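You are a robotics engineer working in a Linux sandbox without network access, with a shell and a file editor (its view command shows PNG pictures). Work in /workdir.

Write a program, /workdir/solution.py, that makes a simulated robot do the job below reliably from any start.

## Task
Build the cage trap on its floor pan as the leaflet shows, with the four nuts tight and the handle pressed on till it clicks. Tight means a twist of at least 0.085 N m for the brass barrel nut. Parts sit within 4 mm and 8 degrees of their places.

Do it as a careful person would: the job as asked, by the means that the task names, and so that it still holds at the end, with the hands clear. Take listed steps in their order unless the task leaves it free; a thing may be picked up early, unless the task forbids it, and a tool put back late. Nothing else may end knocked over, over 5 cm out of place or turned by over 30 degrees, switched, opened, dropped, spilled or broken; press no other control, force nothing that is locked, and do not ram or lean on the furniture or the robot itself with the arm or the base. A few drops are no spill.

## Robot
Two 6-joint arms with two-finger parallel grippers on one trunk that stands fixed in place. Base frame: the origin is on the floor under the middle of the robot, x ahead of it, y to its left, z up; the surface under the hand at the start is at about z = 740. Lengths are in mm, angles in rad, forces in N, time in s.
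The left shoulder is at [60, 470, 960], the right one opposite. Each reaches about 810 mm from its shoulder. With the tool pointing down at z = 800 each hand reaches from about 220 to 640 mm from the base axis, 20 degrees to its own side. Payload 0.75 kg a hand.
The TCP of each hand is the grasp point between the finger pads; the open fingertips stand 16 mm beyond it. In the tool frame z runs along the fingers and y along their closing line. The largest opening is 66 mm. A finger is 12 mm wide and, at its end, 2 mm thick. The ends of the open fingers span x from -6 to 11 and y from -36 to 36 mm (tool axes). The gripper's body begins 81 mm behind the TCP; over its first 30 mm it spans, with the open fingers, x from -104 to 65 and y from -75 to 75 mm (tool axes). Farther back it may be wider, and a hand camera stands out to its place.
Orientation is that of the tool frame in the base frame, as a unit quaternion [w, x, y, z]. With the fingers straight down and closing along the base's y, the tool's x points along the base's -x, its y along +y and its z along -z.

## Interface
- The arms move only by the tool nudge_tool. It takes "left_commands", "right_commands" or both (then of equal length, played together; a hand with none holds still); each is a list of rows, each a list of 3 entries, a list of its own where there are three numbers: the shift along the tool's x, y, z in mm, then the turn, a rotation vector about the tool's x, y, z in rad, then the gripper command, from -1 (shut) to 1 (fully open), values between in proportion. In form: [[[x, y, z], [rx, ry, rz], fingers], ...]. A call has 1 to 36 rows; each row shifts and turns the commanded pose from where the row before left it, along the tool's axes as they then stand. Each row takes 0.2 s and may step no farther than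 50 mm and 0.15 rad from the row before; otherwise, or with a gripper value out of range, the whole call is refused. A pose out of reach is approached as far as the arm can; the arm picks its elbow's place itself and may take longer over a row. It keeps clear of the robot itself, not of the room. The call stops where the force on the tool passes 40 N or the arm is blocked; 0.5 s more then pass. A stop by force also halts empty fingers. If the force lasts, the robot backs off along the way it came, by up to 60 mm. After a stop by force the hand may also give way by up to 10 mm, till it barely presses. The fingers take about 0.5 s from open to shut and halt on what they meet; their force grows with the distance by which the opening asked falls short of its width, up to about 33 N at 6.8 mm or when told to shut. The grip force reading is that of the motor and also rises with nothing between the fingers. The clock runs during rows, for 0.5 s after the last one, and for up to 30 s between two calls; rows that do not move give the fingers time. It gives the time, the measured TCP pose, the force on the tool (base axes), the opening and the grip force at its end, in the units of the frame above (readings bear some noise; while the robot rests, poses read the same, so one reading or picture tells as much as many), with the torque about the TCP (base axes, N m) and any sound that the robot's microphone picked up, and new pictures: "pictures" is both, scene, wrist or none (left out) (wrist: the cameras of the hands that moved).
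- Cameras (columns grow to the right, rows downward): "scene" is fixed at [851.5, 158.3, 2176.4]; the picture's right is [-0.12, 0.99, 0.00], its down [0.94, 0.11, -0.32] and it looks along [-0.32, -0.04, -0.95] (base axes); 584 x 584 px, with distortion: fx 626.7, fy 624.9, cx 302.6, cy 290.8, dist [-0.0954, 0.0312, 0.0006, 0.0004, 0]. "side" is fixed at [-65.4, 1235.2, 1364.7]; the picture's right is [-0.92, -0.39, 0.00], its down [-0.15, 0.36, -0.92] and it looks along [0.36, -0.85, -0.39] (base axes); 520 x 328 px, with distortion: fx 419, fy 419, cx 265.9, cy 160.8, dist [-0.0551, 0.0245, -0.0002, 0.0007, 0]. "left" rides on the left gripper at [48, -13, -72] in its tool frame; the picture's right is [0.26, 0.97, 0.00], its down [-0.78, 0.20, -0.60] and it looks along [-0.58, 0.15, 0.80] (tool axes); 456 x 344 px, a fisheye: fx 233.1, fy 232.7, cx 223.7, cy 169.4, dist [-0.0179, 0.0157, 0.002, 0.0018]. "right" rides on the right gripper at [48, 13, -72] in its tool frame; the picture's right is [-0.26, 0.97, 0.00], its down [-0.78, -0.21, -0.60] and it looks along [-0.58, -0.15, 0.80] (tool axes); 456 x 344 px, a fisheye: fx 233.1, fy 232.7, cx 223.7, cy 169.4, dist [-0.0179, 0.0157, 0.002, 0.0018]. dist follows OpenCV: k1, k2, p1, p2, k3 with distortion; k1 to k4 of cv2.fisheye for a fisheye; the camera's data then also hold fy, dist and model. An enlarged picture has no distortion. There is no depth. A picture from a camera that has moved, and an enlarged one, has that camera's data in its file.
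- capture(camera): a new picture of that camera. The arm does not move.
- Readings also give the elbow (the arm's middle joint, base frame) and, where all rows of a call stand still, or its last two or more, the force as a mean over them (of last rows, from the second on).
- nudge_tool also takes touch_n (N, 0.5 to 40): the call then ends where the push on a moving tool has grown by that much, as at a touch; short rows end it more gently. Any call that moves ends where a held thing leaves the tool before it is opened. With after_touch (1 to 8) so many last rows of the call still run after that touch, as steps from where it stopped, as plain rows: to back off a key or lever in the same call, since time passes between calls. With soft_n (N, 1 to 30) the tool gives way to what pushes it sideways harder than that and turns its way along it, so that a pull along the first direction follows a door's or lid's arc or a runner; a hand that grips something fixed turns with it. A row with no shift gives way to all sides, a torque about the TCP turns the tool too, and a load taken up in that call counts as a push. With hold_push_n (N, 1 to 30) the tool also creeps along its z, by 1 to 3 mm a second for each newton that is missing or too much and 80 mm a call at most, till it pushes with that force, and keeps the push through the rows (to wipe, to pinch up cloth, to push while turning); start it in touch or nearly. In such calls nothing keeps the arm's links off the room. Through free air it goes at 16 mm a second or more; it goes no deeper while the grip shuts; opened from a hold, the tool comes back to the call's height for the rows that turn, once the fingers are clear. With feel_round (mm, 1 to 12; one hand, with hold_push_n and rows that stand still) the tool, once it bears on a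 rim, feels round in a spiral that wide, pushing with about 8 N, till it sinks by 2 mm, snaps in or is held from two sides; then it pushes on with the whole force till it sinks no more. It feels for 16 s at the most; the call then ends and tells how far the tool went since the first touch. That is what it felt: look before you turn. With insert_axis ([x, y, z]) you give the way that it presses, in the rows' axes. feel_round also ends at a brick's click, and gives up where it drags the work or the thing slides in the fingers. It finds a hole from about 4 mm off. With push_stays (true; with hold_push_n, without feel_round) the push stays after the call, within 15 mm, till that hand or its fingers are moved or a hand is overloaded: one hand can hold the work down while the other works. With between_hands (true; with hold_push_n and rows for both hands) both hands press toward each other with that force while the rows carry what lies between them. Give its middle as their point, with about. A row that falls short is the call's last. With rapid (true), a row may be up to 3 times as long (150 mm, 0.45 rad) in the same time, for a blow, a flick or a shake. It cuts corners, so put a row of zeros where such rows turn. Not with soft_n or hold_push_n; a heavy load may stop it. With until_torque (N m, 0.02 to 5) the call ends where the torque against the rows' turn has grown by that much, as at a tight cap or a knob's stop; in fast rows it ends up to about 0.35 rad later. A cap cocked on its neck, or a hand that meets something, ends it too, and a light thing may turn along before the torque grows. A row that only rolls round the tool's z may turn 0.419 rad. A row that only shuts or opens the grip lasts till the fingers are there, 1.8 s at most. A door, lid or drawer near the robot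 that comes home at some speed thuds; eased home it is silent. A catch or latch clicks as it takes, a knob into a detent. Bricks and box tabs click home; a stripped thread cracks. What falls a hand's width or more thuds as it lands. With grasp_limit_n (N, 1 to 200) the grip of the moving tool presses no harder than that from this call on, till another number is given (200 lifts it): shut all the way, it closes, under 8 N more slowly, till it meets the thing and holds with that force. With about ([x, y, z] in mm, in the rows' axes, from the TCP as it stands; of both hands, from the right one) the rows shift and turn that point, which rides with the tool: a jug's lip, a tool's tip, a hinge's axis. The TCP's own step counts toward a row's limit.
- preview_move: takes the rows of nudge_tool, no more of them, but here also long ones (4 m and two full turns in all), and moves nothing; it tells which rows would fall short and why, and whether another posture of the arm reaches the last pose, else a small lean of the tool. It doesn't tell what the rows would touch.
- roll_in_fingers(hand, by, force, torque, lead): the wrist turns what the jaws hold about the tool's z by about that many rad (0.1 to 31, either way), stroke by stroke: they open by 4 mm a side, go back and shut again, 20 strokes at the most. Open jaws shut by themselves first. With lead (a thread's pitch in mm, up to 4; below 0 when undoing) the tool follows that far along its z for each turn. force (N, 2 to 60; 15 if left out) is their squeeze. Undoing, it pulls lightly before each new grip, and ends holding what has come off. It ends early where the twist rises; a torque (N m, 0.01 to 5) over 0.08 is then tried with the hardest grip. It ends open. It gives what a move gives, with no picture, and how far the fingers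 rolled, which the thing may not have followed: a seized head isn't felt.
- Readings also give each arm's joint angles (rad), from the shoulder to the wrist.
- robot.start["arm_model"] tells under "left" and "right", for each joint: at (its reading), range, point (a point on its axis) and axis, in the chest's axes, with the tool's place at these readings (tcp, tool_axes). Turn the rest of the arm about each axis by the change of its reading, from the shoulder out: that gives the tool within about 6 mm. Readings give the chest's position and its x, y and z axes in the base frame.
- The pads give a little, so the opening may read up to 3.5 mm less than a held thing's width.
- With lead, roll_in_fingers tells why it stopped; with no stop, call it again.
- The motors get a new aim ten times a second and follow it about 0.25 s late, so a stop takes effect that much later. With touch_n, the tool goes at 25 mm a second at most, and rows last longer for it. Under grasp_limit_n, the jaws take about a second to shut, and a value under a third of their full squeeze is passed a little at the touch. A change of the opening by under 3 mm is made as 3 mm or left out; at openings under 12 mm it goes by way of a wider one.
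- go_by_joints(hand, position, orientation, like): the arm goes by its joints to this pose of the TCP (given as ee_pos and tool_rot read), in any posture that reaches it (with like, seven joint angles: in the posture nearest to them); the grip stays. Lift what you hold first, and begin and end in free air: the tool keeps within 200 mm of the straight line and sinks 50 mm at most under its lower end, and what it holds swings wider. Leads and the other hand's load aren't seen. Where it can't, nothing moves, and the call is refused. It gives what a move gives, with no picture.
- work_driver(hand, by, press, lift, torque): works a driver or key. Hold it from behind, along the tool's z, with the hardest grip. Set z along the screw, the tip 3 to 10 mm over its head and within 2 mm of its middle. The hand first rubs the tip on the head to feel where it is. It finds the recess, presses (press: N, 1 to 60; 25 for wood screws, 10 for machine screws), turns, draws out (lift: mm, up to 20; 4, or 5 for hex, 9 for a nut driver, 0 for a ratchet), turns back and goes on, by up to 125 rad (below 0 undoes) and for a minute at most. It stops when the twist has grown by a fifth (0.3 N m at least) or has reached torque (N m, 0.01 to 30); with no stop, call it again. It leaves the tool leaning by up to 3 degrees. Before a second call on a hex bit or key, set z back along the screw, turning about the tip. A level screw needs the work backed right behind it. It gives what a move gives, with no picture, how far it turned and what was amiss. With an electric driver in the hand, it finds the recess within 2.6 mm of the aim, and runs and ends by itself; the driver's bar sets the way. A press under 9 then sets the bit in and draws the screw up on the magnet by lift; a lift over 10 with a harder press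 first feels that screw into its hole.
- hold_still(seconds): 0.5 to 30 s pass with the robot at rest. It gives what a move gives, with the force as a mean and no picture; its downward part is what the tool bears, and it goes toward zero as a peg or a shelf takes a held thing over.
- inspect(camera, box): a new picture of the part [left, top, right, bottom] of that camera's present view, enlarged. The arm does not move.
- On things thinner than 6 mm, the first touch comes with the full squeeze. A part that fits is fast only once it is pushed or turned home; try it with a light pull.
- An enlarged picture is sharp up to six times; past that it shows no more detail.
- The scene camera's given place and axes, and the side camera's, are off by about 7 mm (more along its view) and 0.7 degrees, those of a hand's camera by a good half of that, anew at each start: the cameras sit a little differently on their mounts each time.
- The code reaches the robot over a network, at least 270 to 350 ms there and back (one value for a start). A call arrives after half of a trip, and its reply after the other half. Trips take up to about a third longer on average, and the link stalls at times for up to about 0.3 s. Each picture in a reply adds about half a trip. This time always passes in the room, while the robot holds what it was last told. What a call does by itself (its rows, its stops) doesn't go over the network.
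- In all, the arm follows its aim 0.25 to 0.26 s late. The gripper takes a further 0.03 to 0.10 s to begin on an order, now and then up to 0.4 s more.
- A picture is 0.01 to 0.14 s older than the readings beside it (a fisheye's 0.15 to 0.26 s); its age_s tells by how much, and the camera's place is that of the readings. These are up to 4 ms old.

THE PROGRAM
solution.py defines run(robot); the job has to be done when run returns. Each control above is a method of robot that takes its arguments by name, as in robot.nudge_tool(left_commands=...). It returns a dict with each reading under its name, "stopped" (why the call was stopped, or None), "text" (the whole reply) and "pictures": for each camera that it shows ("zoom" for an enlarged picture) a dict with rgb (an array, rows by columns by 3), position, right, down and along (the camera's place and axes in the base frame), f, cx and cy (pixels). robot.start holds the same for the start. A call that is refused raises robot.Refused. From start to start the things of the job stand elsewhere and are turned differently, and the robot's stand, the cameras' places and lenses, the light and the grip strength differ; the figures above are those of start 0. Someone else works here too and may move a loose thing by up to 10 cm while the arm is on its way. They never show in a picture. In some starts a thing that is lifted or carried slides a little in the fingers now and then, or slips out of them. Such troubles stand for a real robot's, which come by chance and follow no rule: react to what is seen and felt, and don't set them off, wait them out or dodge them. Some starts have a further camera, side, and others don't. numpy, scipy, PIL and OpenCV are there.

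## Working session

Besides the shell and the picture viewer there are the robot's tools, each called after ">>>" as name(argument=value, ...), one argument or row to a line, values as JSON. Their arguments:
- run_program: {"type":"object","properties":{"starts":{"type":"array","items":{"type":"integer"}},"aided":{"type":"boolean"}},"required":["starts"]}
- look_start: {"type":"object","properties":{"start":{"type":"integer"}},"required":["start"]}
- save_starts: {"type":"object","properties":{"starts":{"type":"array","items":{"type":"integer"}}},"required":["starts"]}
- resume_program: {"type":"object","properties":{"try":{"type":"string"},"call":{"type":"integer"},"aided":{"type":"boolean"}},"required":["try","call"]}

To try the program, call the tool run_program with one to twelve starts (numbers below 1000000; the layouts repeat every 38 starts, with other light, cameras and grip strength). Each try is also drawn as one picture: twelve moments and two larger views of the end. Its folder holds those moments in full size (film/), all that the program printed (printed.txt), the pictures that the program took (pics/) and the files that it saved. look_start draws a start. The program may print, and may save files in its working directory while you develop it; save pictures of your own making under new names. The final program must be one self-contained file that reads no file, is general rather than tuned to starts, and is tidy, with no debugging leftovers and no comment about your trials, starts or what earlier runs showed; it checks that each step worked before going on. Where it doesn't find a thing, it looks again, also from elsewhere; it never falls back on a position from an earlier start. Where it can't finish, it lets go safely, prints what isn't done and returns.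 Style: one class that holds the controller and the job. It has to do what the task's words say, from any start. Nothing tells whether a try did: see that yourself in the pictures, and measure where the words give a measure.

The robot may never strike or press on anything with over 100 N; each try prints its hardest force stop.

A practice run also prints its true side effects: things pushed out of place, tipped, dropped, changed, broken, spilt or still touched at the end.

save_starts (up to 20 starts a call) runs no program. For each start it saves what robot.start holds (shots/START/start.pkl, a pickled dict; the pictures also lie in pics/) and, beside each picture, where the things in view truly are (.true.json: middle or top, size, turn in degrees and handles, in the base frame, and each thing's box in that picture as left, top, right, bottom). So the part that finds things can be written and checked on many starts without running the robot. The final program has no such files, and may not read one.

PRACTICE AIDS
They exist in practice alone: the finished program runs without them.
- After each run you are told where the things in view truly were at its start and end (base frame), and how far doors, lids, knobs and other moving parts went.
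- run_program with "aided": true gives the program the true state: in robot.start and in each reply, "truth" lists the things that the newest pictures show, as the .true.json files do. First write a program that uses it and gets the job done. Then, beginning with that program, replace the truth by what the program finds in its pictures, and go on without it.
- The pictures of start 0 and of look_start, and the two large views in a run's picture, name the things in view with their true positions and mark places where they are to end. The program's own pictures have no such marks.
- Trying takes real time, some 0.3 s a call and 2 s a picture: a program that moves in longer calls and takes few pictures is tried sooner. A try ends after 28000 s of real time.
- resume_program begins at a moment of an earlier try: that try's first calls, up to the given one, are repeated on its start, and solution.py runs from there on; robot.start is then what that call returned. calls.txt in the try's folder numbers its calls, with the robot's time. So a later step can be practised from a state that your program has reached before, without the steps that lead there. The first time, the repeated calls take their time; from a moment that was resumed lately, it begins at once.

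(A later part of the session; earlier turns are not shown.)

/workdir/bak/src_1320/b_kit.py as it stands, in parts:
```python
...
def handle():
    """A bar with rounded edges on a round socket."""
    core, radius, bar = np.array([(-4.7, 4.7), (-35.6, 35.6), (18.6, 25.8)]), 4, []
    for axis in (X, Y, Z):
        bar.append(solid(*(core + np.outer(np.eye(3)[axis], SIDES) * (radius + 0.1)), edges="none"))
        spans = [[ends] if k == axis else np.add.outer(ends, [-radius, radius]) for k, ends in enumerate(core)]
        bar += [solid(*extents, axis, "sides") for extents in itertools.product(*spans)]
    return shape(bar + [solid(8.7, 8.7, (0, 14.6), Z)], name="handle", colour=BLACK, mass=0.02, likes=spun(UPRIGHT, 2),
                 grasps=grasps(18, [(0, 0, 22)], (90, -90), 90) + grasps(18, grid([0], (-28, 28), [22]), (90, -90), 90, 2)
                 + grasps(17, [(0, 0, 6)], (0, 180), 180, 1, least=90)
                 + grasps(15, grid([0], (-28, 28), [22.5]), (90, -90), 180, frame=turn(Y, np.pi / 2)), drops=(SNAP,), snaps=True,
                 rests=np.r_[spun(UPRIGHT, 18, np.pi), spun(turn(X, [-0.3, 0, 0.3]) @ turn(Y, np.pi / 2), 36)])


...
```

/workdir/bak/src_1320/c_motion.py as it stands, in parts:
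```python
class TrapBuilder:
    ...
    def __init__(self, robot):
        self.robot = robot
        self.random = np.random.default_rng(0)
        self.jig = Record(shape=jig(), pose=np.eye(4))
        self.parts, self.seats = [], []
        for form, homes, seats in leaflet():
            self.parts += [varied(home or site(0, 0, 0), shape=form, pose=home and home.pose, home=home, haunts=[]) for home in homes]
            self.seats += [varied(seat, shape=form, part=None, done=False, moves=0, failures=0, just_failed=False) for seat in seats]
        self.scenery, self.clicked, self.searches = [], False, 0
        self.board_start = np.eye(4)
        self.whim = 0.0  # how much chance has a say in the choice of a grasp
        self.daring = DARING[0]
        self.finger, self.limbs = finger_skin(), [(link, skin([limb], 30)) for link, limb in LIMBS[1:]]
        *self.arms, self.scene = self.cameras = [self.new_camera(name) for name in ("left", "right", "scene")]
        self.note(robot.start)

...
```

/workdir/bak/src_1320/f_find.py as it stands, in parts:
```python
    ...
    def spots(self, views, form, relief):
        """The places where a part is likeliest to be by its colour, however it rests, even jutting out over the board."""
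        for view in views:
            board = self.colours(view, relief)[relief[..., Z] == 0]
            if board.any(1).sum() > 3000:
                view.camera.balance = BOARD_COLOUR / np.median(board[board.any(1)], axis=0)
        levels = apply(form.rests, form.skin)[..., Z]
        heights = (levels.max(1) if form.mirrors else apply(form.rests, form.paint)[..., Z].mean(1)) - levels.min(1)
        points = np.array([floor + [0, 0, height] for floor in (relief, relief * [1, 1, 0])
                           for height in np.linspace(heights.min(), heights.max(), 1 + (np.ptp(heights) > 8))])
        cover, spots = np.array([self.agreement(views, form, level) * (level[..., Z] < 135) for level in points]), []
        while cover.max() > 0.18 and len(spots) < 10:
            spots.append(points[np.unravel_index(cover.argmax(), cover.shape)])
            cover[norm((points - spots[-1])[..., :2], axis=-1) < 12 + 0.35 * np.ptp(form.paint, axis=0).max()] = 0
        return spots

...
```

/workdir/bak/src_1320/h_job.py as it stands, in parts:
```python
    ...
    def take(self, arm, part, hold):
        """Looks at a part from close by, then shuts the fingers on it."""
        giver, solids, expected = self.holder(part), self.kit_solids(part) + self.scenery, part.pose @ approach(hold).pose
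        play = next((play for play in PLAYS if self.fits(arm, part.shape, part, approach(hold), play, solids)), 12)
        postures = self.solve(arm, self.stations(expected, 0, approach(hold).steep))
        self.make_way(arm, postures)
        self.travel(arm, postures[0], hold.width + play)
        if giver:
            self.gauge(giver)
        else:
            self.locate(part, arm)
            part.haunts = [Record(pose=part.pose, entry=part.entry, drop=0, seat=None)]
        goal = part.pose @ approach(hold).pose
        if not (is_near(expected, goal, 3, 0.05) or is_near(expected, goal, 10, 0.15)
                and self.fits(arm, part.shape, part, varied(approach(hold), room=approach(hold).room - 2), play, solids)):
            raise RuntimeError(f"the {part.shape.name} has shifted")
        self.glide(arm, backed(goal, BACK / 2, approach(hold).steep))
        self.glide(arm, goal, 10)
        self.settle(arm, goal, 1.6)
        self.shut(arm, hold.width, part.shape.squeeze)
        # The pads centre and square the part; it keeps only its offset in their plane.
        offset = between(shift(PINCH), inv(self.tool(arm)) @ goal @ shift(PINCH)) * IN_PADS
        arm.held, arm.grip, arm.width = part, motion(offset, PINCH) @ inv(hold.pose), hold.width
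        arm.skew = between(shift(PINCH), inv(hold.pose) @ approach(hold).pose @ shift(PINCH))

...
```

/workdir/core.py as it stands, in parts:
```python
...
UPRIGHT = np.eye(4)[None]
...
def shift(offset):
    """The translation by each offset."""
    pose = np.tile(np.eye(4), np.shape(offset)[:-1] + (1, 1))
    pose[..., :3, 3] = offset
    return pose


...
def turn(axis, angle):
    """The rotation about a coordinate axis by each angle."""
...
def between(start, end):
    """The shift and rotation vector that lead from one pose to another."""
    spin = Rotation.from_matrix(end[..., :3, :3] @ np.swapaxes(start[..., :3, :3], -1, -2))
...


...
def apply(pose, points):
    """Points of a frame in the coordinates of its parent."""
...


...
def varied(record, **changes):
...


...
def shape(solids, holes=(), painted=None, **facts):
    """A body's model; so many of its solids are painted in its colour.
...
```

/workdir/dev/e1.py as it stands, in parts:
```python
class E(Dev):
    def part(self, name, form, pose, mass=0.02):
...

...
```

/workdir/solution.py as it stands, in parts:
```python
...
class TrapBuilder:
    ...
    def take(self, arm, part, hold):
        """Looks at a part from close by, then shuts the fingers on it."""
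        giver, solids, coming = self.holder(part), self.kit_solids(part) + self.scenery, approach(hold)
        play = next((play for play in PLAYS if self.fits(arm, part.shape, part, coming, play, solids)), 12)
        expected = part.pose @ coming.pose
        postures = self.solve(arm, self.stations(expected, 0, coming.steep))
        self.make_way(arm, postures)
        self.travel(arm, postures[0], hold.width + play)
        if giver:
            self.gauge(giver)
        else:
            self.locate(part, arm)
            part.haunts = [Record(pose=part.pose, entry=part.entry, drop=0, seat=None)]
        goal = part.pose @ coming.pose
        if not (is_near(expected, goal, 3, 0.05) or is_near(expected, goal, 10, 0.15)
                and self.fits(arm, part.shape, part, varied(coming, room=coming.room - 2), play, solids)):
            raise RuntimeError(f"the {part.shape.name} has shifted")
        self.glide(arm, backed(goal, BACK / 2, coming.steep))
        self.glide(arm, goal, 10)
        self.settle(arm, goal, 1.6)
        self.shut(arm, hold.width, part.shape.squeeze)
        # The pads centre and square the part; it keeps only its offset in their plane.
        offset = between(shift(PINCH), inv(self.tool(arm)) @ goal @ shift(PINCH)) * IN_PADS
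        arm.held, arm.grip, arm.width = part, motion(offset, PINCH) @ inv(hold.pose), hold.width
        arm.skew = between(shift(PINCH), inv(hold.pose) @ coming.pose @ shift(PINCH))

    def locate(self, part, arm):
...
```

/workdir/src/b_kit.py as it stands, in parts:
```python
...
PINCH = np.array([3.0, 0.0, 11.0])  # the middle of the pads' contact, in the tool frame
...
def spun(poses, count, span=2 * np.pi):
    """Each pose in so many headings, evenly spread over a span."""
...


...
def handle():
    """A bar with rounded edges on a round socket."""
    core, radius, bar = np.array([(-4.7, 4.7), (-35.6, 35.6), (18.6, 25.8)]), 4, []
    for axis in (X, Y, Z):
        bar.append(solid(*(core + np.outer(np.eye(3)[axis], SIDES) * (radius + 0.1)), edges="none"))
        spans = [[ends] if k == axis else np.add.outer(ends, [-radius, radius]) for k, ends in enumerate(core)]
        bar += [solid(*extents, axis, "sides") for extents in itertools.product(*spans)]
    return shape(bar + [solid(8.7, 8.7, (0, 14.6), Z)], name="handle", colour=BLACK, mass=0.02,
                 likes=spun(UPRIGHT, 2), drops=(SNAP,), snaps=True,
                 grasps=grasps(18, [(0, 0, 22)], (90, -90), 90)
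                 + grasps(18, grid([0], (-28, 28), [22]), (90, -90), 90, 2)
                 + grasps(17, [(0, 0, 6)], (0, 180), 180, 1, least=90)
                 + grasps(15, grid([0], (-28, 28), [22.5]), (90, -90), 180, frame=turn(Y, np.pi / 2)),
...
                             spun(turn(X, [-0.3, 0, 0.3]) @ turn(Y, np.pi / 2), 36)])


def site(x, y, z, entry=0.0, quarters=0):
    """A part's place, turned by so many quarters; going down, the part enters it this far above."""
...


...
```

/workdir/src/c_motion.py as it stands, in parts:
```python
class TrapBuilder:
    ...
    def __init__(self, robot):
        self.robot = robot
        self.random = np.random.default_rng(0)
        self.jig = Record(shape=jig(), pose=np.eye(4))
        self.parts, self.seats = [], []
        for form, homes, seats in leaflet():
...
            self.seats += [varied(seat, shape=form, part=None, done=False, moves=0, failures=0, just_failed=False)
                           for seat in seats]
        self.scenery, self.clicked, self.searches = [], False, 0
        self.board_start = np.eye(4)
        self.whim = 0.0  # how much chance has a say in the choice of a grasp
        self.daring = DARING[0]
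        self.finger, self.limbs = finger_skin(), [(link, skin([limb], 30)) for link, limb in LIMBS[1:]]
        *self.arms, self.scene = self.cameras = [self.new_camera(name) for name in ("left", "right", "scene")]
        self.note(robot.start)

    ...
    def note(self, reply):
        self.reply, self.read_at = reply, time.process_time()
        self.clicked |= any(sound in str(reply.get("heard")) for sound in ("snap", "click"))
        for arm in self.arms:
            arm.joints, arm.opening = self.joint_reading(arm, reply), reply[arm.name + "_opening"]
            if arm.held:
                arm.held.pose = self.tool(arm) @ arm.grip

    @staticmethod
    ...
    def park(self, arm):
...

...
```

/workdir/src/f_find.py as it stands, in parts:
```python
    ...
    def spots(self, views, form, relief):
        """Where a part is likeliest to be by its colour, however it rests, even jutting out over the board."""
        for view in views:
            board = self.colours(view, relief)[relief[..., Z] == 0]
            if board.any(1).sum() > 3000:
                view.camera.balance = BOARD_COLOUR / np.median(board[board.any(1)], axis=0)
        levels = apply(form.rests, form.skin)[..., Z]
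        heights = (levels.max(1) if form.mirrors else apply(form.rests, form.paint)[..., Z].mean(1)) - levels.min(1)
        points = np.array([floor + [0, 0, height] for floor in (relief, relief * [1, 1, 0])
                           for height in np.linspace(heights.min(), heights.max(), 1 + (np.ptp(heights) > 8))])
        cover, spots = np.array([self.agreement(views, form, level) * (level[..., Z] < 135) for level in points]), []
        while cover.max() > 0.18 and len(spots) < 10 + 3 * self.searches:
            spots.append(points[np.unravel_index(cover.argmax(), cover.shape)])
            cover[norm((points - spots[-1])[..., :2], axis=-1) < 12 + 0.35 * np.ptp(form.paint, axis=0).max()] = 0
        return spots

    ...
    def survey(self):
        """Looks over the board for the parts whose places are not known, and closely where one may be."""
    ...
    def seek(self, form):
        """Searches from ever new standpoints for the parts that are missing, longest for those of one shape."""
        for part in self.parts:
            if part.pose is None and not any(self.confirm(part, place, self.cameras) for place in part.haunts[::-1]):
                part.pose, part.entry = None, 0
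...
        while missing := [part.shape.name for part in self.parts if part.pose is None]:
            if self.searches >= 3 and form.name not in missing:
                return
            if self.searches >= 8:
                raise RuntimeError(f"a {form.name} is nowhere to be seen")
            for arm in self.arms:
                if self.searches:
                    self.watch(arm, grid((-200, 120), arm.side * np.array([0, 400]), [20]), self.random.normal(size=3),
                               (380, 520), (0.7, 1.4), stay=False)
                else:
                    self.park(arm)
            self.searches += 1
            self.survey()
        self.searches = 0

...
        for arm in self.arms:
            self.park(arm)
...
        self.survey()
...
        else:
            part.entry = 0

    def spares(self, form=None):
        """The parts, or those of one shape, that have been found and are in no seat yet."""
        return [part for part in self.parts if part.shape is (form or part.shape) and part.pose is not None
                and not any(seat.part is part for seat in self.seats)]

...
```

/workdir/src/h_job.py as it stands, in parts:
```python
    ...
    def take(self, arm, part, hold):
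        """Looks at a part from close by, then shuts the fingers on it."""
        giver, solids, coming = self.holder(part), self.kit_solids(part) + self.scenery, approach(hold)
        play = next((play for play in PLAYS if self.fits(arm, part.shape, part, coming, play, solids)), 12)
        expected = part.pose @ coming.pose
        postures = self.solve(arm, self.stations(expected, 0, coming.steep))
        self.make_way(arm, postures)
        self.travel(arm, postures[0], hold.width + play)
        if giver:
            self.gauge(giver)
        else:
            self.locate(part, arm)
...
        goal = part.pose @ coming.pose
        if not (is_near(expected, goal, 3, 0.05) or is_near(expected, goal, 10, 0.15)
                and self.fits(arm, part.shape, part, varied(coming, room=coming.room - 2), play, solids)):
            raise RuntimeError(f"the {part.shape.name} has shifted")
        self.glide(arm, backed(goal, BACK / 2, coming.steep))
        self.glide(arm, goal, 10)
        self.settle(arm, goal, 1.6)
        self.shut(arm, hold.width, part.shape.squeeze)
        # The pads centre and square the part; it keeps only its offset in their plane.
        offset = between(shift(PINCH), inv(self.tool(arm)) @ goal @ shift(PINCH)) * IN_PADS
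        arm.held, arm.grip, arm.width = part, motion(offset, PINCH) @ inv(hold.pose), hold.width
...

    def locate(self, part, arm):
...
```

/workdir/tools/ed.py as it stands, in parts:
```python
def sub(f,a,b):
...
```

View /workdir/v/a.png

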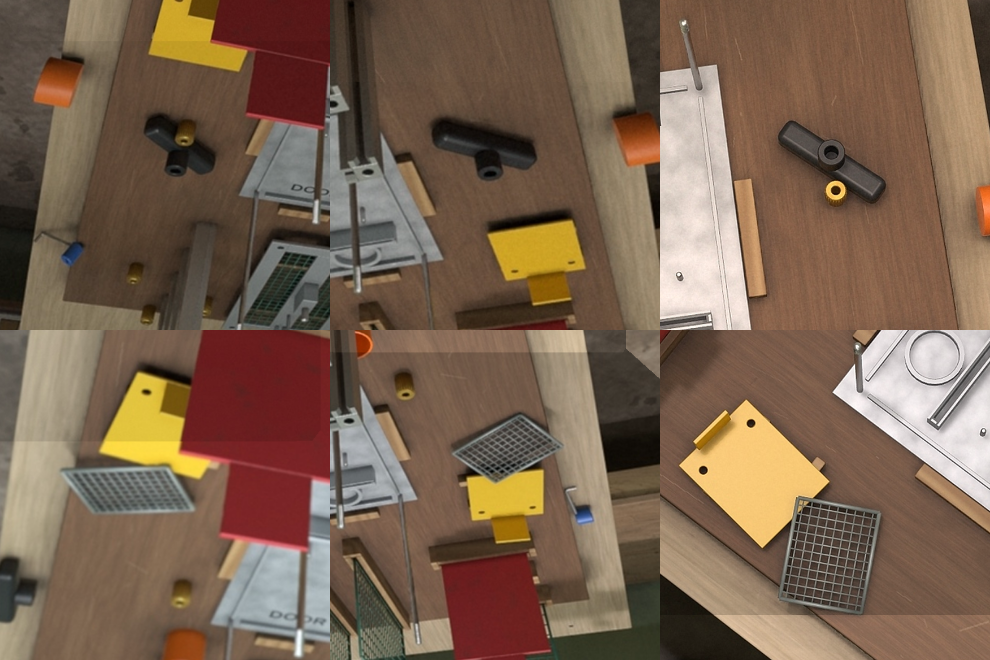

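```bash
cd /workdir && python3 - <<'E'
import sys; sys.path.insert(0,'tools')
from ed import *
sub('src/b_kit.py','''                 rests=np.r_[spun(UPRIGHT, 18, np.pi), spun(turn(X, [-0.3, 0, 0.3]) @ turn(Y, np.pi / 2), 36)])''',
'''                 rests=np.r_[spun(turn(Y, [0, np.pi]), 18, np.pi),
                             spun(turn(X, [-0.3, 0, 0.3]) @ turn(Y, np.pi / 2), 36)])''')
sub('src/f_find.py','len(spots) < 10:','len(spots) < 10 + 3 * self.searches:')
sub('src/f_find.py','''    def spares(self, form=None):''','''    def reconsider(self, part):
        """Seeks a part anew, in case something else has been taken for it."""
        pose, part.pose = part.pose, None
        self.survey()
        if part.pose is None or norm(apply(part.pose, part.shape.middle) - apply(pose, part.shape.middle)) < 20:
            part.pose = pose
        else:
            part.entry = 0

    def spares(self, form=None):''')
sub('src/h_job.py','''            part.haunts = [Record(pose=part.pose, entry=part.entry, drop=0, seat=None)]
''','''            part.haunts, part.misses = [Record(pose=part.pose, entry=part.entry, drop=0, seat=None)], part.misses + 1
''')
sub('src/h_job.py','''        arm.skew = between(shift(PINCH), inv(hold.pose) @ coming.pose @ shift(PINCH))
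''','''        arm.skew, part.misses = between(shift(PINCH), inv(hold.pose) @ coming.pose @ shift(PINCH)), 0
''')
sub('src/c_motion.py','''            self.parts += [varied(home or site(0, 0, 0), shape=form, pose=home and home.pose, home=home, haunts=[])
                           for home in homes]''','''            self.parts += [varied(home or site(0, 0, 0), shape=form, pose=home and home.pose, home=home, haunts=[],
                                  misses=0) for home in homes]''')
sub('src/f_find.py','''        pose, part.pose = part.pose, None
        self.survey()
''','''        for arm in self.arms:
            self.park(arm)
        pose, part.pose, part.misses = part.pose, None, 0
        self.survey()
''')
sub('src/f_find.py','''"""Seeks a part anew, in case something else has been taken for it."""''','''"""Seeks a part anew that the hands keep missing, in case something else has been taken for it."""''')
sub('src/f_find.py','''                part.pose, part.entry = None, 0
        while missing''','''                part.pose, part.entry = None, 0
            elif part.misses >= 3:
                self.reconsider(part)
        while missing''')
E
python3 tools/build.py; awk 'length>120' core.py; cat dev/job.py; cd tools; (OMP_NUM_THREADS=1 timeout -s INT 400 python3 mock.py 1 3 18 27 > ../v/m1.txt 2>&1 &  OMP_NUM_THREADS=1 timeout -s INT 400 python3 mock.py 2 12 29 4 > ../v/m2.txt 2>&1; wait); cat ../v/m1.txt ../v/m2.txt | cut -c1-600
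```

```text
def run(robot):
    b = Dev(robot)
    try:
        b.build()
    except Exception:
        log(traceback.format_exc()); print(traceback.format_exc()[-300:])
    log('END')
1 (50, 50) OK sim 970 calls 434 pics 166 cpu 34 plan 25 route 3  |trea L |cup L |guar L |post Ldown~0.03/0.0[lever] Rdown L,  Rdown L,  L,  R |pane L,  L |pane L |roof Rair L |nut L~0.01/0.0 (l5.2/0),  R (l1.3/45),  Rdown L (l5.2/0),  R (l2.0/23) |hand Rair L3.0 |leve L |shut L
3 (50, -150) OK sim 910 calls 401 pics 148 cpu 16 plan 8 route 4  |trea R |cup R |guar L |post Rdown L,  R,  R,  R |pane Lair R,  L |pane L |roof R |nut L (l1.9/45),  R (r3.0/8),  R (l2.7/8),  R (r5.2/0) |hand R3.0 |leve R |shut Lair R
18 (100, 0) OK sim 1071 calls 464 pics 180 cpu 56 plan 36 route 3  |trea L3 |cup L |guar L |post Rdown~0.06/0.0[nut] Ldown~0.58/-5.9[lever] Rdown L,  Rdown R,  Rdown L,  R |pane L16,  L |pane L |roof Rair L |nut L (l1.6/23),  R (r1.2/45),  Rdown L (l5.2/0),  R (r2.0/23) |hand Rair L3.0 |leve R |shut Lair R
27 (100, -50) OK sim 1038 calls 458 pics 172 cpu 40 plan 22 route 3  |trea L3 |cup L |guar L |post Rdown L,  Rdown R,  Rdown L,  R |pane L25,  L |pane L |roof Rair L |nut Ldown2~0.36/0.0 L (l1.7/38),  R (r1.6/45),  R (l5.2/0),  R (r2.4/15) |hand Rdown L3.0 |leve R |shut Lair R
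2 (100, -150) OK sim 1010 calls 438 pics 160 cpu 19 plan 10 route 4  |trea R |cup R |guar Lair R |post Rdown L,  R,  R,  R |pane Lair R16,  Lair R |pane L8 |roof R |nut R (l0.9/45),  R (r2.1/30),  R (l2.1/38),  R (r5.2/0) |hand Rair Ldown R3.0 |leve R |shut Lair R
12 (150, 0) OK sim 1112 calls 499 pics 178 cpu 35 plan 18 route 4  |trea L3 DRAW45 |cup L |guar L |post Rdown Rdown[handle] L,  Rdown R,  Rdown L,  R |pane L25,  L |pane L |roof Rair L |nut Rdown L (l1.8/30),  R (r1.0/45),  Rdown L (l5.2/0),  R (r2.0/30) |hand L3.0 |leve R |shut Lair R
29 (0, -50) OK sim 922 calls 407 pics 152 cpu 19 plan 11 route 4  |trea L |cup L |guar L |post Rdown[handle] Rdown L,  R,  R,  R |pane L,  L |pane L |roof R |nut L (l3.0/8),  R (r1.9/15),  R (l5.2/0),  R (r5.2/0) |hand R3.0 |leve R |shut Lair R
4 (0, 50) OK sim 881 calls 391 pics 142 cpu 47 plan 37 route 3  |trea L |cup L |guar L |post L,  R,  L,  R |pane L,  L |pane L |roof Rair L |nut L (l5.2/0),  R (r2.0/45),  L~0.03/0.0 (l5.2/0),  R (l2.4/8) |hand R3.0 |leve Lair~0.27/0.0 R |shut L
```

>>> run_program(
  starts=[34,35,36,37,1,3,18,27,29,30],
  aided=true,
)

```text
start 34: the program ran to its end; ended at 45 s after 28 calls; force stops 0; side effects: none; picture: runs/029_start34/film.png
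truly, at the start (base frame, mm): yellow treadle middle [325.0, 83.0, 778.0], turned -90.0 degrees; orange bait cup middle [589.0, 79.0, 771.0], turned -31.0 degrees; grooved corner post middle [388.0, -243.0, 810.0], turned -90.0 degrees; grooved corner post middle [388.0, -305.0, 810.0], turned -90.0 degrees; grooved corner post middle [388.0, -367.0, 810.0], turned -90.0 degrees; grooved corner post middle [388.0, -429.0, 810.0], turned -90.0 degrees; long green side panel middle [555.0, 260.0, 808.0], turned -90.0 degrees; long green side panel middle [490.0, 260.0, 808.0], turned -90.0 degrees; green end panel middle [365.0, 345.0, 808.0], turned 0.0 degrees; low grey bait guard middle [365.0, 275.0, 789.0], turned 0.0 degrees; red drop shutter middle [365.0, 202.0, 825.0], turned 0.0 degrees; trap roof middle [515.0, -340.0, 786.0], turned -90.0 degrees; blue trigger lever middle [579.0, 6.0, 766.0], turned 66.0 degrees; brass barrel nut middle [277.0, -202.0, 766.0], turned 145.0 degrees; brass barrel nut middle [422.0, -464.0, 766.0], turned -136.0 degrees; brass barrel nut middle [310.0, -370.0, 766.0], turned -90.0 degrees
truly, at the end (base frame, mm): yellow treadle middle [325.0, 83.0, 778.0], turned -90.0 degrees; orange bait cup middle [589.0, 79.0, 771.0], turned -31.0 degrees; grooved corner post middle [388.0, -243.0, 810.0], turned -90.0 degrees; grooved corner post middle [388.0, -305.0, 810.0], turned -90.0 degrees; grooved corner post middle [388.0, -367.0, 810.0], turned -90.0 degrees; grooved corner post middle [388.0, -429.0, 810.0], turned -90.0 degrees; long green side panel middle [555.0, 260.0, 808.0], turned -90.0 degrees; long green side panel middle [490.0, 260.0, 808.0], turned -90.0 degrees; green end panel middle [365.0, 345.0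, 808.0], turned 0.0 degrees; low grey bait guard middle [365.0, 275.0, 789.0], turned 0.0 degrees; red drop shutter middle [365.0, 202.0, 825.0], turned 0.0 degrees; trap roof middle [515.0, -340.0, 786.0], turned -90.0 degrees; blue trigger lever middle [579.0, 6.0, 766.0], turned 66.0 degrees; brass barrel nut middle [277.0, -202.0, 766.0], turned 145.0 degrees; brass barrel nut middle [422.0, -464.0, 766.0], turned -136.0 degrees; brass barrel nut middle [310.0, -370.0, 766.0], turned -90.0 degrees
Stopped, since the left hand is held up. Not done: treadle, bait cup, bait guard, corner post, corner post, corner post, corner post, long panel, long panel, end panel, roof, nut, nut, nut, nut, handle, lever, shutter.

start 35: the program ran to its end; ended at 1933 s after 919 calls; force stops 0; side effects: none; picture: runs/029_start35/film.png
truly, at the start (base frame, mm): yellow treadle middle [375.0, 132.0, 778.0], turned -90.0 degrees; orange bait cup middle [301.0, -249.0, 760.0], turned 176.0 degrees; grooved corner post middle [438.0, -193.0, 810.0], turned -90.0 degrees; grooved corner post middle [438.0, -255.0, 810.0], turned -90.0 degrees; grooved corner post middle [438.0, -317.0, 810.0], turned -90.0 degrees; grooved corner post middle [438.0, -379.0, 810.0], turned -90.0 degrees; long green side panel middle [605.0, 310.0, 808.0], turned -90.0 degrees; long green side panel middle [540.0, 310.0, 808.0], turned -90.0 degrees; green end panel middle [415.0, 395.0, 808.0], turned 0.0 degrees; low grey bait guard middle [415.0, 325.0, 789.0], turned 0.0 degrees; red drop shutter middle [415.0, 252.0, 825.0], turned 0.0 degrees; trap roof middle [565.0, -290.0, 786.0], turned -90.0 degrees; blue trigger lever middle [355.0, 41.0, 766.0], turned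 -21.0 degrees; brass barrel nut middle [306.0, -296.0, 746.0], turned -88.0 degrees; brass barrel nut middle [369.0, -256.0, 766.0], turned -40.0 degrees; brass barrel nut middle [347.0, -381.0, 766.0], turned 85.0 degrees
truly, at the end (base frame, mm): yellow treadle middle [519.0, 2.0, 773.0], turned -90.0 degrees; orange bait cup middle [521.0, 93.0, 774.0], turned 7.0 degrees; grooved corner post middle [569.0, 117.0, 813.0], turned 178.0 degrees; grooved corner post middle [470.0, -96.0, 813.0], turned 0.0 degrees; grooved corner post middle [471.0, 118.0, 813.0], turned -90.0 degrees; grooved corner post middle [568.0, -97.0, 813.0], turned 90.0 degrees; long green side panel middle [467.0, 11.0, 815.0], turned -90.0 degrees; long green side panel middle [572.0, 10.0, 815.0], turned -90.0 degrees; green end panel middle [520.0, 121.0, 815.0], turned 180.0 degrees; low grey bait guard middle [521.0, 62.0, 792.0], turned 180.0 degrees; red drop shutter middle [519.0, -99.0, 832.0], turned 0.0 degrees; trap roof middle [519.0, 9.0, 882.0], turned -90.0 degrees; blue trigger lever middle [519.0, -65.0, 877.0], turned -89.0 degrees; brass barrel nut middle [572.0, 120.0, 877.0], turned -130.0 degrees; brass barrel nut middle [468.0, 120.0, 877.0], turned 18.0 degrees; brass barrel nut middle [571.0, -100.0, 877.0], turned -54.0 degrees
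Trying again, since the right arm was stopped: stopped in row 4 (right hand): the held thing left the tool; the commanded pose is now the measured one.
Trying again, since the right arm was stopped: stopped in row 6 (right hand): the held thing left the tool; the commanded pose is now the measured one.

start 36: the program ran to its end; ended at 1940 s after 983 calls; force stops 0; side effects: none; picture: runs/029_start36/film.png
truly, at the start (base frame, mm): yellow treadle middle [375.0, 132.0, 778.0], turned -90.0 degrees; orange bait cup middle [287.0, -12.0, 756.0], turned -86.0 degrees; grooved corner post middle [438.0, -193.0, 810.0], turned -90.0 degrees; grooved corner post middle [438.0, -255.0, 810.0], turned -90.0 degrees; grooved corner post middle [438.0, -317.0, 810.0], turned -90.0 degrees; grooved corner post middle [438.0, -379.0, 810.0], turned -90.0 degrees; long green side panel middle [605.0, 310.0, 808.0], turned -90.0 degrees; long green side panel middle [540.0, 310.0, 808.0], turned -90.0 degrees; green end panel middle [415.0, 395.0, 808.0], turned 0.0 degrees; low grey bait guard middle [415.0, 325.0, 789.0], turned 0.0 degrees; red drop shutter middle [415.0, 252.0, 825.0], turned 0.0 degrees; trap roof middle [565.0, -290.0, 786.0], turned -90.0 degrees; blue trigger lever middle [641.0, 51.0, 766.0], turned -46.0 degrees; brass barrel nut middle [321.0, -219.0, 766.0], turned 46.0 degrees; brass barrel nut middle [399.0, -335.0, 766.0], turned -88.0 degrees; brass barrel nut middle [354.0, -290.0, 766.0], turned 134.0 degrees
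truly, at the end (base frame, mm): yellow treadle middle [521.0, 2.0, 773.0], turned -89.0 degrees; orange bait cup middle [520.0, 92.0, 774.0], turned 69.0 degrees; grooved corner post middle [569.0, 118.0, 813.0], turned 179.0 degrees; grooved corner post middle [473.0, -98.0, 813.0], turned 0.0 degrees; grooved corner post middle [470.0, 117.0, 813.0], turned -90.0 degrees; grooved corner post middle [571.0, -97.0, 813.0], turned 90.0 degrees; long green side panel middle [469.0, 10.0, 815.0], turned -89.0 degrees; long green side panel middle [573.0, 10.0, 815.0], turned -89.0 degrees; green end panel middle [519.0, 121.0, 815.0], turned -179.0 degrees; low grey bait guard middle [520.0, 62.0, 792.0], turned -179.0 degrees; red drop shutter middle [522.0, -100.0, 832.0], turned -180.0 degrees; trap roof middle [520.0, 10.0, 882.0], turned -90.0 degrees; blue trigger lever middle [521.0, -65.0, 877.0], turned -89.0 degrees; brass barrel nut middle [574.0, -100.0, 877.0], turned -112.0 degrees; brass barrel nut middle [470.0, -100.0, 877.0], turned 130.0 degrees; brass barrel nut middle [572.0, 120.0, 877.0], turned -146.0 degrees
Trying again, since the right hand is held up.
Trying again, since the right arm was stopped: stopped in row 6 (right hand): the held thing left the tool; the commanded pose is now the measured one.
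Trying again, since the right arm was stopped: stopped in row 18 (right hand): the held thing left the tool; the commanded pose is now the measured one.

start 37: the program ran to its end; ended at 2371 s after 1061 calls; force stops 0; side effects: none; picture: runs/029_start37/film.png
truly, at the start (base frame, mm): yellow treadle middle [425.0, 32.0, 778.0], turned -90.0 degrees; orange bait cup middle [470.0, -164.0, 771.0], turned 98.0 degrees; grooved corner post middle [488.0, -293.0, 810.0], turned -90.0 degrees; grooved corner post middle [488.0, -355.0, 810.0], turned -90.0 degrees; grooved corner post middle [488.0, -417.0, 810.0], turned -90.0 degrees; grooved corner post middle [488.0, -479.0, 810.0], turned -90.0 degrees; long green side panel middle [655.0, 210.0, 808.0], turned -90.0 degrees; long green side panel middle [590.0, 210.0, 808.0], turned -90.0 degrees; green end panel middle [465.0, 295.0, 808.0], turned 0.0 degrees; low grey bait guard middle [465.0, 225.0, 789.0], turned 0.0 degrees; red drop shutter middle [465.0, 152.0, 825.0], turned 0.0 degrees; trap roof middle [615.0, -390.0, 786.0], turned -90.0 degrees; blue trigger lever middle [365.0, -122.0, 766.0], turned -137.0 degrees; brass barrel nut middle [435.0, -330.0, 766.0], turned 116.0 degrees; brass barrel nut middle [525.0, -397.0, 766.0], turned -117.0 degrees; brass barrel nut middle [429.0, -443.0, 766.0], turned 165.0 degrees
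truly, at the end (base frame, mm): yellow treadle middle [569.0, -99.0, 773.0], turned -90.0 degrees; orange bait cup middle [569.0, -10.0, 774.0], turned 179.0 degrees; grooved corner post middle [619.0, 16.0, 813.0], turned -179.0 degrees; grooved corner post middle [520.0, 16.0, 813.0], turned -89.0 degrees; grooved corner post middle [520.0, -198.0, 813.0], turned 0.0 degrees; grooved corner post middle [618.0, -198.0, 813.0], turned 90.0 degrees; long green side panel middle [517.0, -92.0, 815.0], turned -90.0 degrees; long green side panel middle [621.0, -92.0, 815.0], turned -90.0 degrees; green end panel middle [568.0, 18.0, 815.0], turned 0.0 degrees; low grey bait guard middle [569.0, -39.0, 792.0], turned 0.0 degrees; red drop shutter middle [569.0, -201.0, 832.0], turned 180.0 degrees; trap roof middle [570.0, -90.0, 882.0], turned -90.0 degrees; blue trigger lever middle [570.0, -164.0, 877.0], turned -90.0 degrees; brass barrel nut middle [621.0, -201.0, 877.0], turned -162.0 degrees; brass barrel nut middle [621.0, 19.0, 877.0], turned 107.0 degrees; brass barrel nut middle [517.0, 19.0, 877.0], turned 86.0 degrees
Trying again, since the lever has missed its way in.
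Trying again, since the lever does not sit as it should.

start 1: the program ran to its end; ended at 2017 s after 949 calls; force stops 0; side effects: none; picture: runs/029_start1/film.png
truly, at the start (base frame, mm): yellow treadle middle [375.0, 232.0, 778.0], turned -90.0 degrees; orange bait cup middle [300.0, 121.0, 760.0], turned -56.0 degrees; grooved corner post middle [438.0, -93.0, 810.0], turned -90.0 degrees; grooved corner post middle [438.0, -155.0, 810.0], turned -90.0 degrees; grooved corner post middle [438.0, -217.0, 810.0], turned -90.0 degrees; grooved corner post middle [438.0, -279.0, 810.0], turned -90.0 degrees; long green side panel middle [605.0, 410.0, 808.0], turned -90.0 degrees; long green side panel middle [540.0, 410.0, 808.0], turned -90.0 degrees; green end panel middle [415.0, 495.0, 808.0], turned 0.0 degrees; low grey bait guard middle [415.0, 425.0, 789.0], turned 0.0 degrees; red drop shutter middle [415.0, 352.0, 825.0], turned 0.0 degrees; trap roof middle [565.0, -190.0, 786.0], turned -90.0 degrees; blue trigger lever middle [638.0, 128.0, 766.0], turned -26.0 degrees; brass barrel nut middle [313.0, -39.0, 748.0], turned 142.0 degrees; brass barrel nut middle [371.0, -194.0, 766.0], turned 165.0 degrees; brass barrel nut middle [475.0, -158.0, 766.0], turned 40.0 degrees
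truly, at the end (base frame, mm): yellow treadle middle [519.0, 103.0, 773.0], turned -90.0 degrees; orange bait cup middle [521.0, 192.0, 774.0], turned -146.0 degrees; grooved corner post middle [472.0, 217.0, 813.0], turned -90.0 degrees; grooved corner post middle [570.0, 216.0, 813.0], turned -180.0 degrees; grooved corner post middle [569.0, 3.0, 813.0], turned 89.0 degrees; grooved corner post middle [471.0, 4.0, 813.0], turned 0.0 degrees; long green side panel middle [468.0, 110.0, 815.0], turned -90.0 degrees; long green side panel middle [573.0, 110.0, 815.0], turned -91.0 degrees; green end panel middle [521.0, 219.0, 815.0], turned -1.0 degrees; low grey bait guard middle [521.0, 162.0, 792.0], turned 180.0 degrees; red drop shutter middle [520.0, 0.0, 832.0], turned 0.0 degrees; trap roof middle [520.0, 110.0, 882.0], turned -91.0 degrees; blue trigger lever middle [519.0, 35.0, 877.0], turned -90.0 degrees; brass barrel nut middle [573.0, 220.0, 877.0], turned 41.0 degrees; brass barrel nut middle [571.0, 0.0, 877.0], turned 56.0 degrees; brass barrel nut middle [467.0, 1.0, 877.0], turned -40.0 degrees
Trying again, since the left hand is held up.

start 3: the program ran to its end; ended at 1958 s after 922 calls; force stops 0; side effects: none; picture: runs/029_start3/film.png
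truly, at the start (base frame, mm): yellow treadle middle [375.0, 32.0, 778.0], turned -90.0 degrees; orange bait cup middle [330.0, -216.0, 771.0], turned -39.0 degrees; grooved corner post middle [438.0, -293.0, 810.0], turned -90.0 degrees; grooved corner post middle [438.0, -355.0, 810.0], turned -90.0 degrees; grooved corner post middle [438.0, -417.0, 810.0], turned -90.0 degrees; grooved corner post middle [438.0, -479.0, 810.0], turned -90.0 degrees; long green side panel middle [605.0, 210.0, 808.0], turned -90.0 degrees; long green side panel middle [540.0, 210.0, 808.0], turned -90.0 degrees; green end panel middle [415.0, 295.0, 808.0], turned 0.0 degrees; low grey bait guard middle [415.0, 225.0, 789.0], turned 0.0 degrees; red drop shutter middle [415.0, 152.0, 825.0], turned 0.0 degrees; trap roof middle [565.0, -390.0, 786.0], turned -90.0 degrees; blue trigger lever middle [311.0, -379.0, 766.0], turned -142.0 degrees; brass barrel nut middle [330.0, -96.0, 766.0], turned -117.0 degrees; brass barrel nut middle [475.0, -474.0, 766.0], turned -176.0 degrees; brass barrel nut middle [369.0, -398.0, 766.0], turned 134.0 degrees
truly, at the end (base frame, mm): yellow treadle middle [520.0, -99.0, 773.0], turned -90.0 degrees; orange bait cup middle [521.0, -10.0, 774.0], turned 118.0 degrees; grooved corner post middle [569.0, 16.0, 813.0], turned -179.0 degrees; grooved corner post middle [569.0, -198.0, 813.0], turned 89.0 degrees; grooved corner post middle [471.0, 16.0, 813.0], turned -91.0 degrees; grooved corner post middle [471.0, -198.0, 813.0], turned -1.0 degrees; long green side panel middle [469.0, -92.0, 815.0], turned -90.0 degrees; long green side panel middle [573.0, -91.0, 815.0], turned -90.0 degrees; green end panel middle [520.0, 18.0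, 815.0], turned 180.0 degrees; low grey bait guard middle [519.0, -40.0, 792.0], turned 180.0 degrees; red drop shutter middle [520.0, -201.0, 832.0], turned -180.0 degrees; trap roof middle [520.0, -90.0, 882.0], turned -90.0 degrees; blue trigger lever middle [520.0, -165.0, 877.0], turned -90.0 degrees; brass barrel nut middle [572.0, -201.0, 877.0], turned -84.0 degrees; brass barrel nut middle [572.0, 19.0, 877.0], turned -73.0 degrees; brass barrel nut middle [468.0, 19.0, 877.0], turned -120.0 degrees
Trying again, since dropped on purpose.

start 18: the program ran to its end; ended at 2261 s after 1032 calls; force stops 0; side effects: none; picture: runs/029_start18/film.png
truly, at the start (base frame, mm): yellow treadle middle [425.0, 182.0, 778.0], turned -90.0 degrees; orange bait cup middle [389.0, 380.0, 771.0], turned -169.0 degrees; grooved corner post middle [488.0, -143.0, 810.0], turned -90.0 degrees; grooved corner post middle [488.0, -205.0, 810.0], turned -90.0 degrees; grooved corner post middle [488.0, -267.0, 810.0], turned -90.0 degrees; grooved corner post middle [488.0, -329.0, 810.0], turned -90.0 degrees; long green side panel middle [655.0, 360.0, 808.0], turned -90.0 degrees; long green side panel middle [590.0, 360.0, 808.0], turned -90.0 degrees; green end panel middle [465.0, 445.0, 808.0], turned 0.0 degrees; low grey bait guard middle [465.0, 375.0, 789.0], turned 0.0 degrees; red drop shutter middle [465.0, 302.0, 825.0], turned 0.0 degrees; trap roof middle [615.0, -240.0, 786.0], turned -90.0 degrees; blue trigger lever middle [456.0, -41.0, 766.0], turned 69.0 degrees; brass barrel nut middle [529.0, -133.0, 766.0], turned 65.0 degrees; brass barrel nut middle [528.0, -340.0, 766.0], turned -136.0 degrees; brass barrel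 nut middle [420.0, -363.0, 766.0], turned -13.0 degrees
truly, at the end (base frame, mm): yellow treadle middle [570.0, 52.0, 773.0], turned -90.0 degrees; orange bait cup middle [571.0, 141.0, 774.0], turned -171.0 degrees; grooved corner post middle [521.0, -47.0, 813.0], turned 0.0 degrees; grooved corner post middle [620.0, 166.0, 813.0], turned 179.0 degrees; grooved corner post middle [619.0, -47.0, 813.0], turned 89.0 degrees; grooved corner post middle [522.0, 167.0, 813.0], turned -89.0 degrees; long green side panel middle [518.0, 60.0, 815.0], turned -90.0 degrees; long green side panel middle [623.0, 59.0, 815.0], turned -90.0 degrees; green end panel middle [571.0, 171.0, 815.0], turned 180.0 degrees; low grey bait guard middle [571.0, 112.0, 792.0], turned 180.0 degrees; red drop shutter middle [570.0, -49.0, 832.0], turned 0.0 degrees; trap roof middle [570.0, 60.0, 882.0], turned -90.0 degrees; blue trigger lever middle [569.0, -14.0, 877.0], turned -92.0 degrees; brass barrel nut middle [623.0, 169.0, 877.0], turned -175.0 degrees; brass barrel nut middle [519.0, 170.0, 877.0], turned -10.0 degrees; brass barrel nut middle [518.0, -50.0, 877.0], turned -124.0 degrees

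start 27: the program ran to its end; ended at 2004 s after 980 calls; force stops 0; side effects: none; picture: runs/029_start27/film.png
truly, at the start (base frame, mm): yellow treadle middle [425.0, 132.0, 778.0], turned -90.0 degrees; orange bait cup middle [409.0, 50.0, 771.0], turned -172.0 degrees; grooved corner post middle [488.0, -193.0, 810.0], turned -90.0 degrees; grooved corner post middle [488.0, -255.0, 810.0], turned -90.0 degrees; grooved corner post middle [488.0, -317.0, 810.0], turned -90.0 degrees; grooved corner post middle [488.0, -379.0, 810.0], turned -90.0 degrees; long green side panel middle [655.0, 310.0, 808.0], turned -90.0 degrees; long green side panel middle [590.0, 310.0, 808.0], turned -90.0 degrees; green end panel middle [465.0, 395.0, 808.0], turned 0.0 degrees; low grey bait guard middle [465.0, 325.0, 789.0], turned 0.0 degrees; red drop shutter middle [465.0, 252.0, 825.0], turned 0.0 degrees; trap roof middle [615.0, -290.0, 786.0], turned -90.0 degrees; blue trigger lever middle [420.0, -23.0, 766.0], turned -48.0 degrees; brass barrel nut middle [359.0, -130.0, 746.0], turned 90.0 degrees; brass barrel nut middle [476.0, -416.0, 766.0], turned -170.0 degrees; brass barrel nut middle [400.0, -333.0, 766.0], turned 87.0 degrees
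truly, at the end (base frame, mm): yellow treadle middle [571.0, 2.0, 773.0], turned -90.0 degrees; orange bait cup middle [570.0, 93.0, 774.0], turned 105.0 degrees; grooved corner post middle [620.0, 117.0, 813.0], turned -179.0 degrees; grooved corner post middle [620.0, -97.0, 813.0], turned 89.0 degrees; grooved corner post middle [522.0, 117.0, 813.0], turned -90.0 degrees; grooved corner post middle [522.0, -97.0, 813.0], turned -1.0 degrees; long green side panel middle [520.0, 9.0, 815.0], turned -90.0 degrees; long green side panel middle [624.0, 10.0, 815.0], turned -90.0 degrees; green end panel middle [571.0, 121.0, 815.0], turned -180.0 degrees; low grey bait guard middle [571.0, 62.0, 792.0], turned -180.0 degrees; red drop shutter middle [570.0, -101.0, 832.0], turned -180.0 degrees; trap roof middle [570.0, 9.0, 882.0], turned -90.0 degrees; blue trigger lever middle [570.0, -66.0, 877.0], turned -89.0 degrees; brass barrel nut middle [623.0, 120.0, 877.0], turned 171.0 degrees; brass barrel nut middle [519.0, -100.0, 877.0], turned -67.0 degrees; brass barrel nut middle [623.0, -100.0, 877.0], turned -31.0 degrees

start 29: the program ran to its end; ended at 2267 s after 1011 calls; force stops 0; side effects: tr door on the floor; picture: runs/029_start29/film.png
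truly, at the start (base frame, mm): yellow treadle middle [325.0, 133.0, 778.0], turned -90.0 degrees; orange bait cup middle [574.0, 59.0, 771.0], turned 158.0 degrees; grooved corner post middle [388.0, -193.0, 810.0], turned -90.0 degrees; grooved corner post middle [388.0, -255.0, 810.0], turned -90.0 degrees; grooved corner post middle [388.0, -317.0, 810.0], turned -90.0 degrees; grooved corner post middle [388.0, -379.0, 810.0], turned -90.0 degrees; long green side panel middle [555.0, 310.0, 808.0], turned -90.0 degrees; long green side panel middle [490.0, 310.0, 808.0], turned -90.0 degrees; green end panel middle [365.0, 395.0, 808.0], turned 0.0 degrees; low grey bait guard middle [365.0, 325.0, 789.0], turned 0.0 degrees; red drop shutter middle [365.0, 252.0, 825.0], turned 0.0 degrees; trap roof middle [515.0, -290.0, 786.0], turned -90.0 degrees; blue trigger lever middle [294.0, -51.0, 766.0], turned 95.0 degrees; brass barrel nut middle [331.0, -193.0, 766.0], turned -178.0 degrees; brass barrel nut middle [298.0, -396.0, 766.0], turned 35.0 degrees; brass barrel nut middle [422.0, -382.0, 766.0], turned 159.0 degrees
truly, at the end (base frame, mm): yellow treadle middle [470.0, 3.0, 773.0], turned -89.0 degrees; orange bait cup middle [470.0, 92.0, 774.0], turned -169.0 degrees; grooved corner post middle [520.0, -97.0, 813.0], turned 90.0 degrees; grooved corner post middle [421.0, -97.0, 813.0], turned 0.0 degrees; grooved corner post middle [519.0, 118.0, 813.0], turned -180.0 degrees; grooved corner post middle [420.0, 118.0, 813.0], turned -90.0 degrees; long green side panel middle [417.0, 9.0, 815.0], turned -90.0 degrees; long green side panel middle [523.0, 10.0, 815.0], turned -90.0 degrees; green end panel middle [468.0, 121.0, 815.0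], turned -180.0 degrees; low grey bait guard middle [470.0, 62.0, 792.0], turned -180.0 degrees; red drop shutter middle [-359.0, 572.0, 1.0], turned 52.0 degrees; trap roof middle [469.0, 10.0, 882.0], turned -90.0 degrees; blue trigger lever middle [470.0, -64.0, 877.0], turned -90.0 degrees; brass barrel nut middle [521.0, 120.0, 877.0], turned -128.0 degrees; brass barrel nut middle [418.0, -100.0, 877.0], turned -118.0 degrees; brass barrel nut middle [522.0, -100.0, 877.0], turned 56.0 degrees
Trying again, since the handle is not where it was.
Trying again, since the right arm was stopped: stopped in row 5 (right hand): the held thing left the tool; the commanded pose is now the measured one.
Trying again, since dropped on purpose.
Trying again, since there is no way to bring the shutter to its place.
Trying again, since there is no way to bring the shutter to its place.
Trying again, since there is no way to bring the shutter to its place.
Trying again, since there is no way to bring the shutter to its place.
Trying again, since there is no way to bring the shutter to its place.
Trying again, since there is no way to bring the shutter to its place.
Trying again, since there is no way to bring the shutter to its place.
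Trying again, since there is no way to bring the shutter to its place.
Trying again, since there is no way to bring the shutter to its place.
Trying again, since there is no way to bring the shutter to its place.
Trying again, since there is no way to bring the shutter to its place.
Trying again, since there is no way to bring the shutter to its place.
Trying again, since there is no way to bring the shutter to its place.
Trying again, since there is no way to bring the shutter to its place.
   ~~~~~~~~~~~~^^^^^^
  File "solution.py", line 2165, in advance
    if time.time() - T0 > 6900 or sum(s.failures for s in self.seats) > 16: raise ValueError('dev limit')
                                                                            ^^^^^^^^^^^^^^^^^^^^^^^^^^^^^
ValueError: dev limit

start 30: the program ran to its end; ended at 1967 s after 1281 calls; force stops 0; side effects: none; picture: runs/029_start30/film.png
truly, at the start (base frame, mm): yellow treadle middle [325.0, 132.0, 778.0], turned -90.0 degrees; orange bait cup middle [582.0, -55.0, 771.0], turned 25.0 degrees; grooved corner post middle [388.0, -193.0, 810.0], turned -90.0 degrees; grooved corner post middle [388.0, -255.0, 810.0], turned -90.0 degrees; grooved corner post middle [388.0, -317.0, 810.0], turned -90.0 degrees; grooved corner post middle [388.0, -379.0, 810.0], turned -90.0 degrees; long green side panel middle [555.0, 310.0, 808.0], turned -90.0 degrees; long green side panel middle [490.0, 310.0, 808.0], turned -90.0 degrees; green end panel middle [365.0, 395.0, 808.0], turned 0.0 degrees; low grey bait guard middle [365.0, 325.0, 789.0], turned 0.0 degrees; red drop shutter middle [365.0, 252.0, 825.0], turned 0.0 degrees; trap roof middle [515.0, -290.0, 786.0], turned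 -90.0 degrees; blue trigger lever middle [359.0, 39.0, 766.0], turned 22.0 degrees; brass barrel nut middle [290.0, -335.0, 766.0], turned 177.0 degrees; brass barrel nut middle [428.0, -391.0, 766.0], turned 154.0 degrees; brass barrel nut middle [327.0, -329.0, 766.0], turned -49.0 degrees
truly, at the end (base frame, mm): yellow treadle middle [470.0, 3.0, 773.0], turned -90.0 degrees; orange bait cup middle [469.0, 92.0, 774.0], turned 106.0 degrees; grooved corner post middle [519.0, 117.0, 813.0], turned -179.0 degrees; grooved corner post middle [519.0, -98.0, 813.0], turned 89.0 degrees; grooved corner post middle [422.0, 118.0, 813.0], turned -90.0 degrees; grooved corner post middle [421.0, -97.0, 813.0], turned 0.0 degrees; long green side panel middle [488.0, 300.0, 775.0], turned -88.0 degrees; long green side panel middle [522.0, 10.0, 815.0], turned -90.0 degrees; green end panel middle [365.0, 395.0, 808.0], turned 0.0 degrees; low grey bait guard middle [470.0, 62.0, 792.0], turned 180.0 degrees; red drop shutter middle [365.0, 250.0, 825.0], turned 0.0 degrees; trap roof middle [515.0, -290.0, 786.0], turned -90.0 degrees; blue trigger lever middle [359.0, 39.0, 766.0], turned 23.0 degrees; brass barrel nut middle [290.0, -335.0, 766.0], turned 177.0 degrees; brass barrel nut middle [428.0, -391.0, 766.0], turned 154.0 degrees; brass barrel nut middle [327.0, -329.0, 766.0], turned -49.0 degrees
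Trying again, since the left arm was stopped: stopped in row 6 (left hand): the held thing left the tool; the commanded pose is now the measured one.
Trying again, since the left hand shut to 9.9 mm instead of 3 mm.
Trying again, since the left hand shut to 9.5 mm instead of 3 mm.
Trying again, since the left hand shut to 10.4 mm instead of 3 mm.
Trying again, since the left hand shut to 9.7 mm instead of 3 mm.
Trying again, since the left hand shut to 9.5 mm instead of 3 mm.
Trying again, since the left hand shut to 9.9 mm instead of 3 mm.
Trying again, since the left hand shut to 10.0 mm instead of 3 mm.
Trying again, since the left hand shut to 9.2 mm instead of 3 mm.
Trying again, since the left hand shut to 7.8 mm instead of 3 mm.
Trying again, since the left hand shut to 9.5 mm instead of 3 mm.
Trying again, since the left hand shut to 8.2 mm instead of 3 mm.
Trying again, since the left hand shut to 8.3 mm instead of 3 mm.
Trying again, since the left hand shut to 8.8 mm instead of 3 mm.
Trying again, since the left hand shut to 8.3 mm instead of 3 mm.
Trying again, since the left hand shut to 8.3 mm instead of 3 mm.
Trying again, since the left hand shut to 8.7 mm instead of 3 mm.
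   ~~~~~~~~~~~~^^^^^^
  File "solution.py", line 2165, in advance
    if time.time() - T0 > 6900 or sum(s.failures for s in self.seats) > 16: raise ValueError('dev limit')
                                                                            ^^^^^^^^^^^^^^^^^^^^^^^^^^^^^
ValueError: dev limit
```

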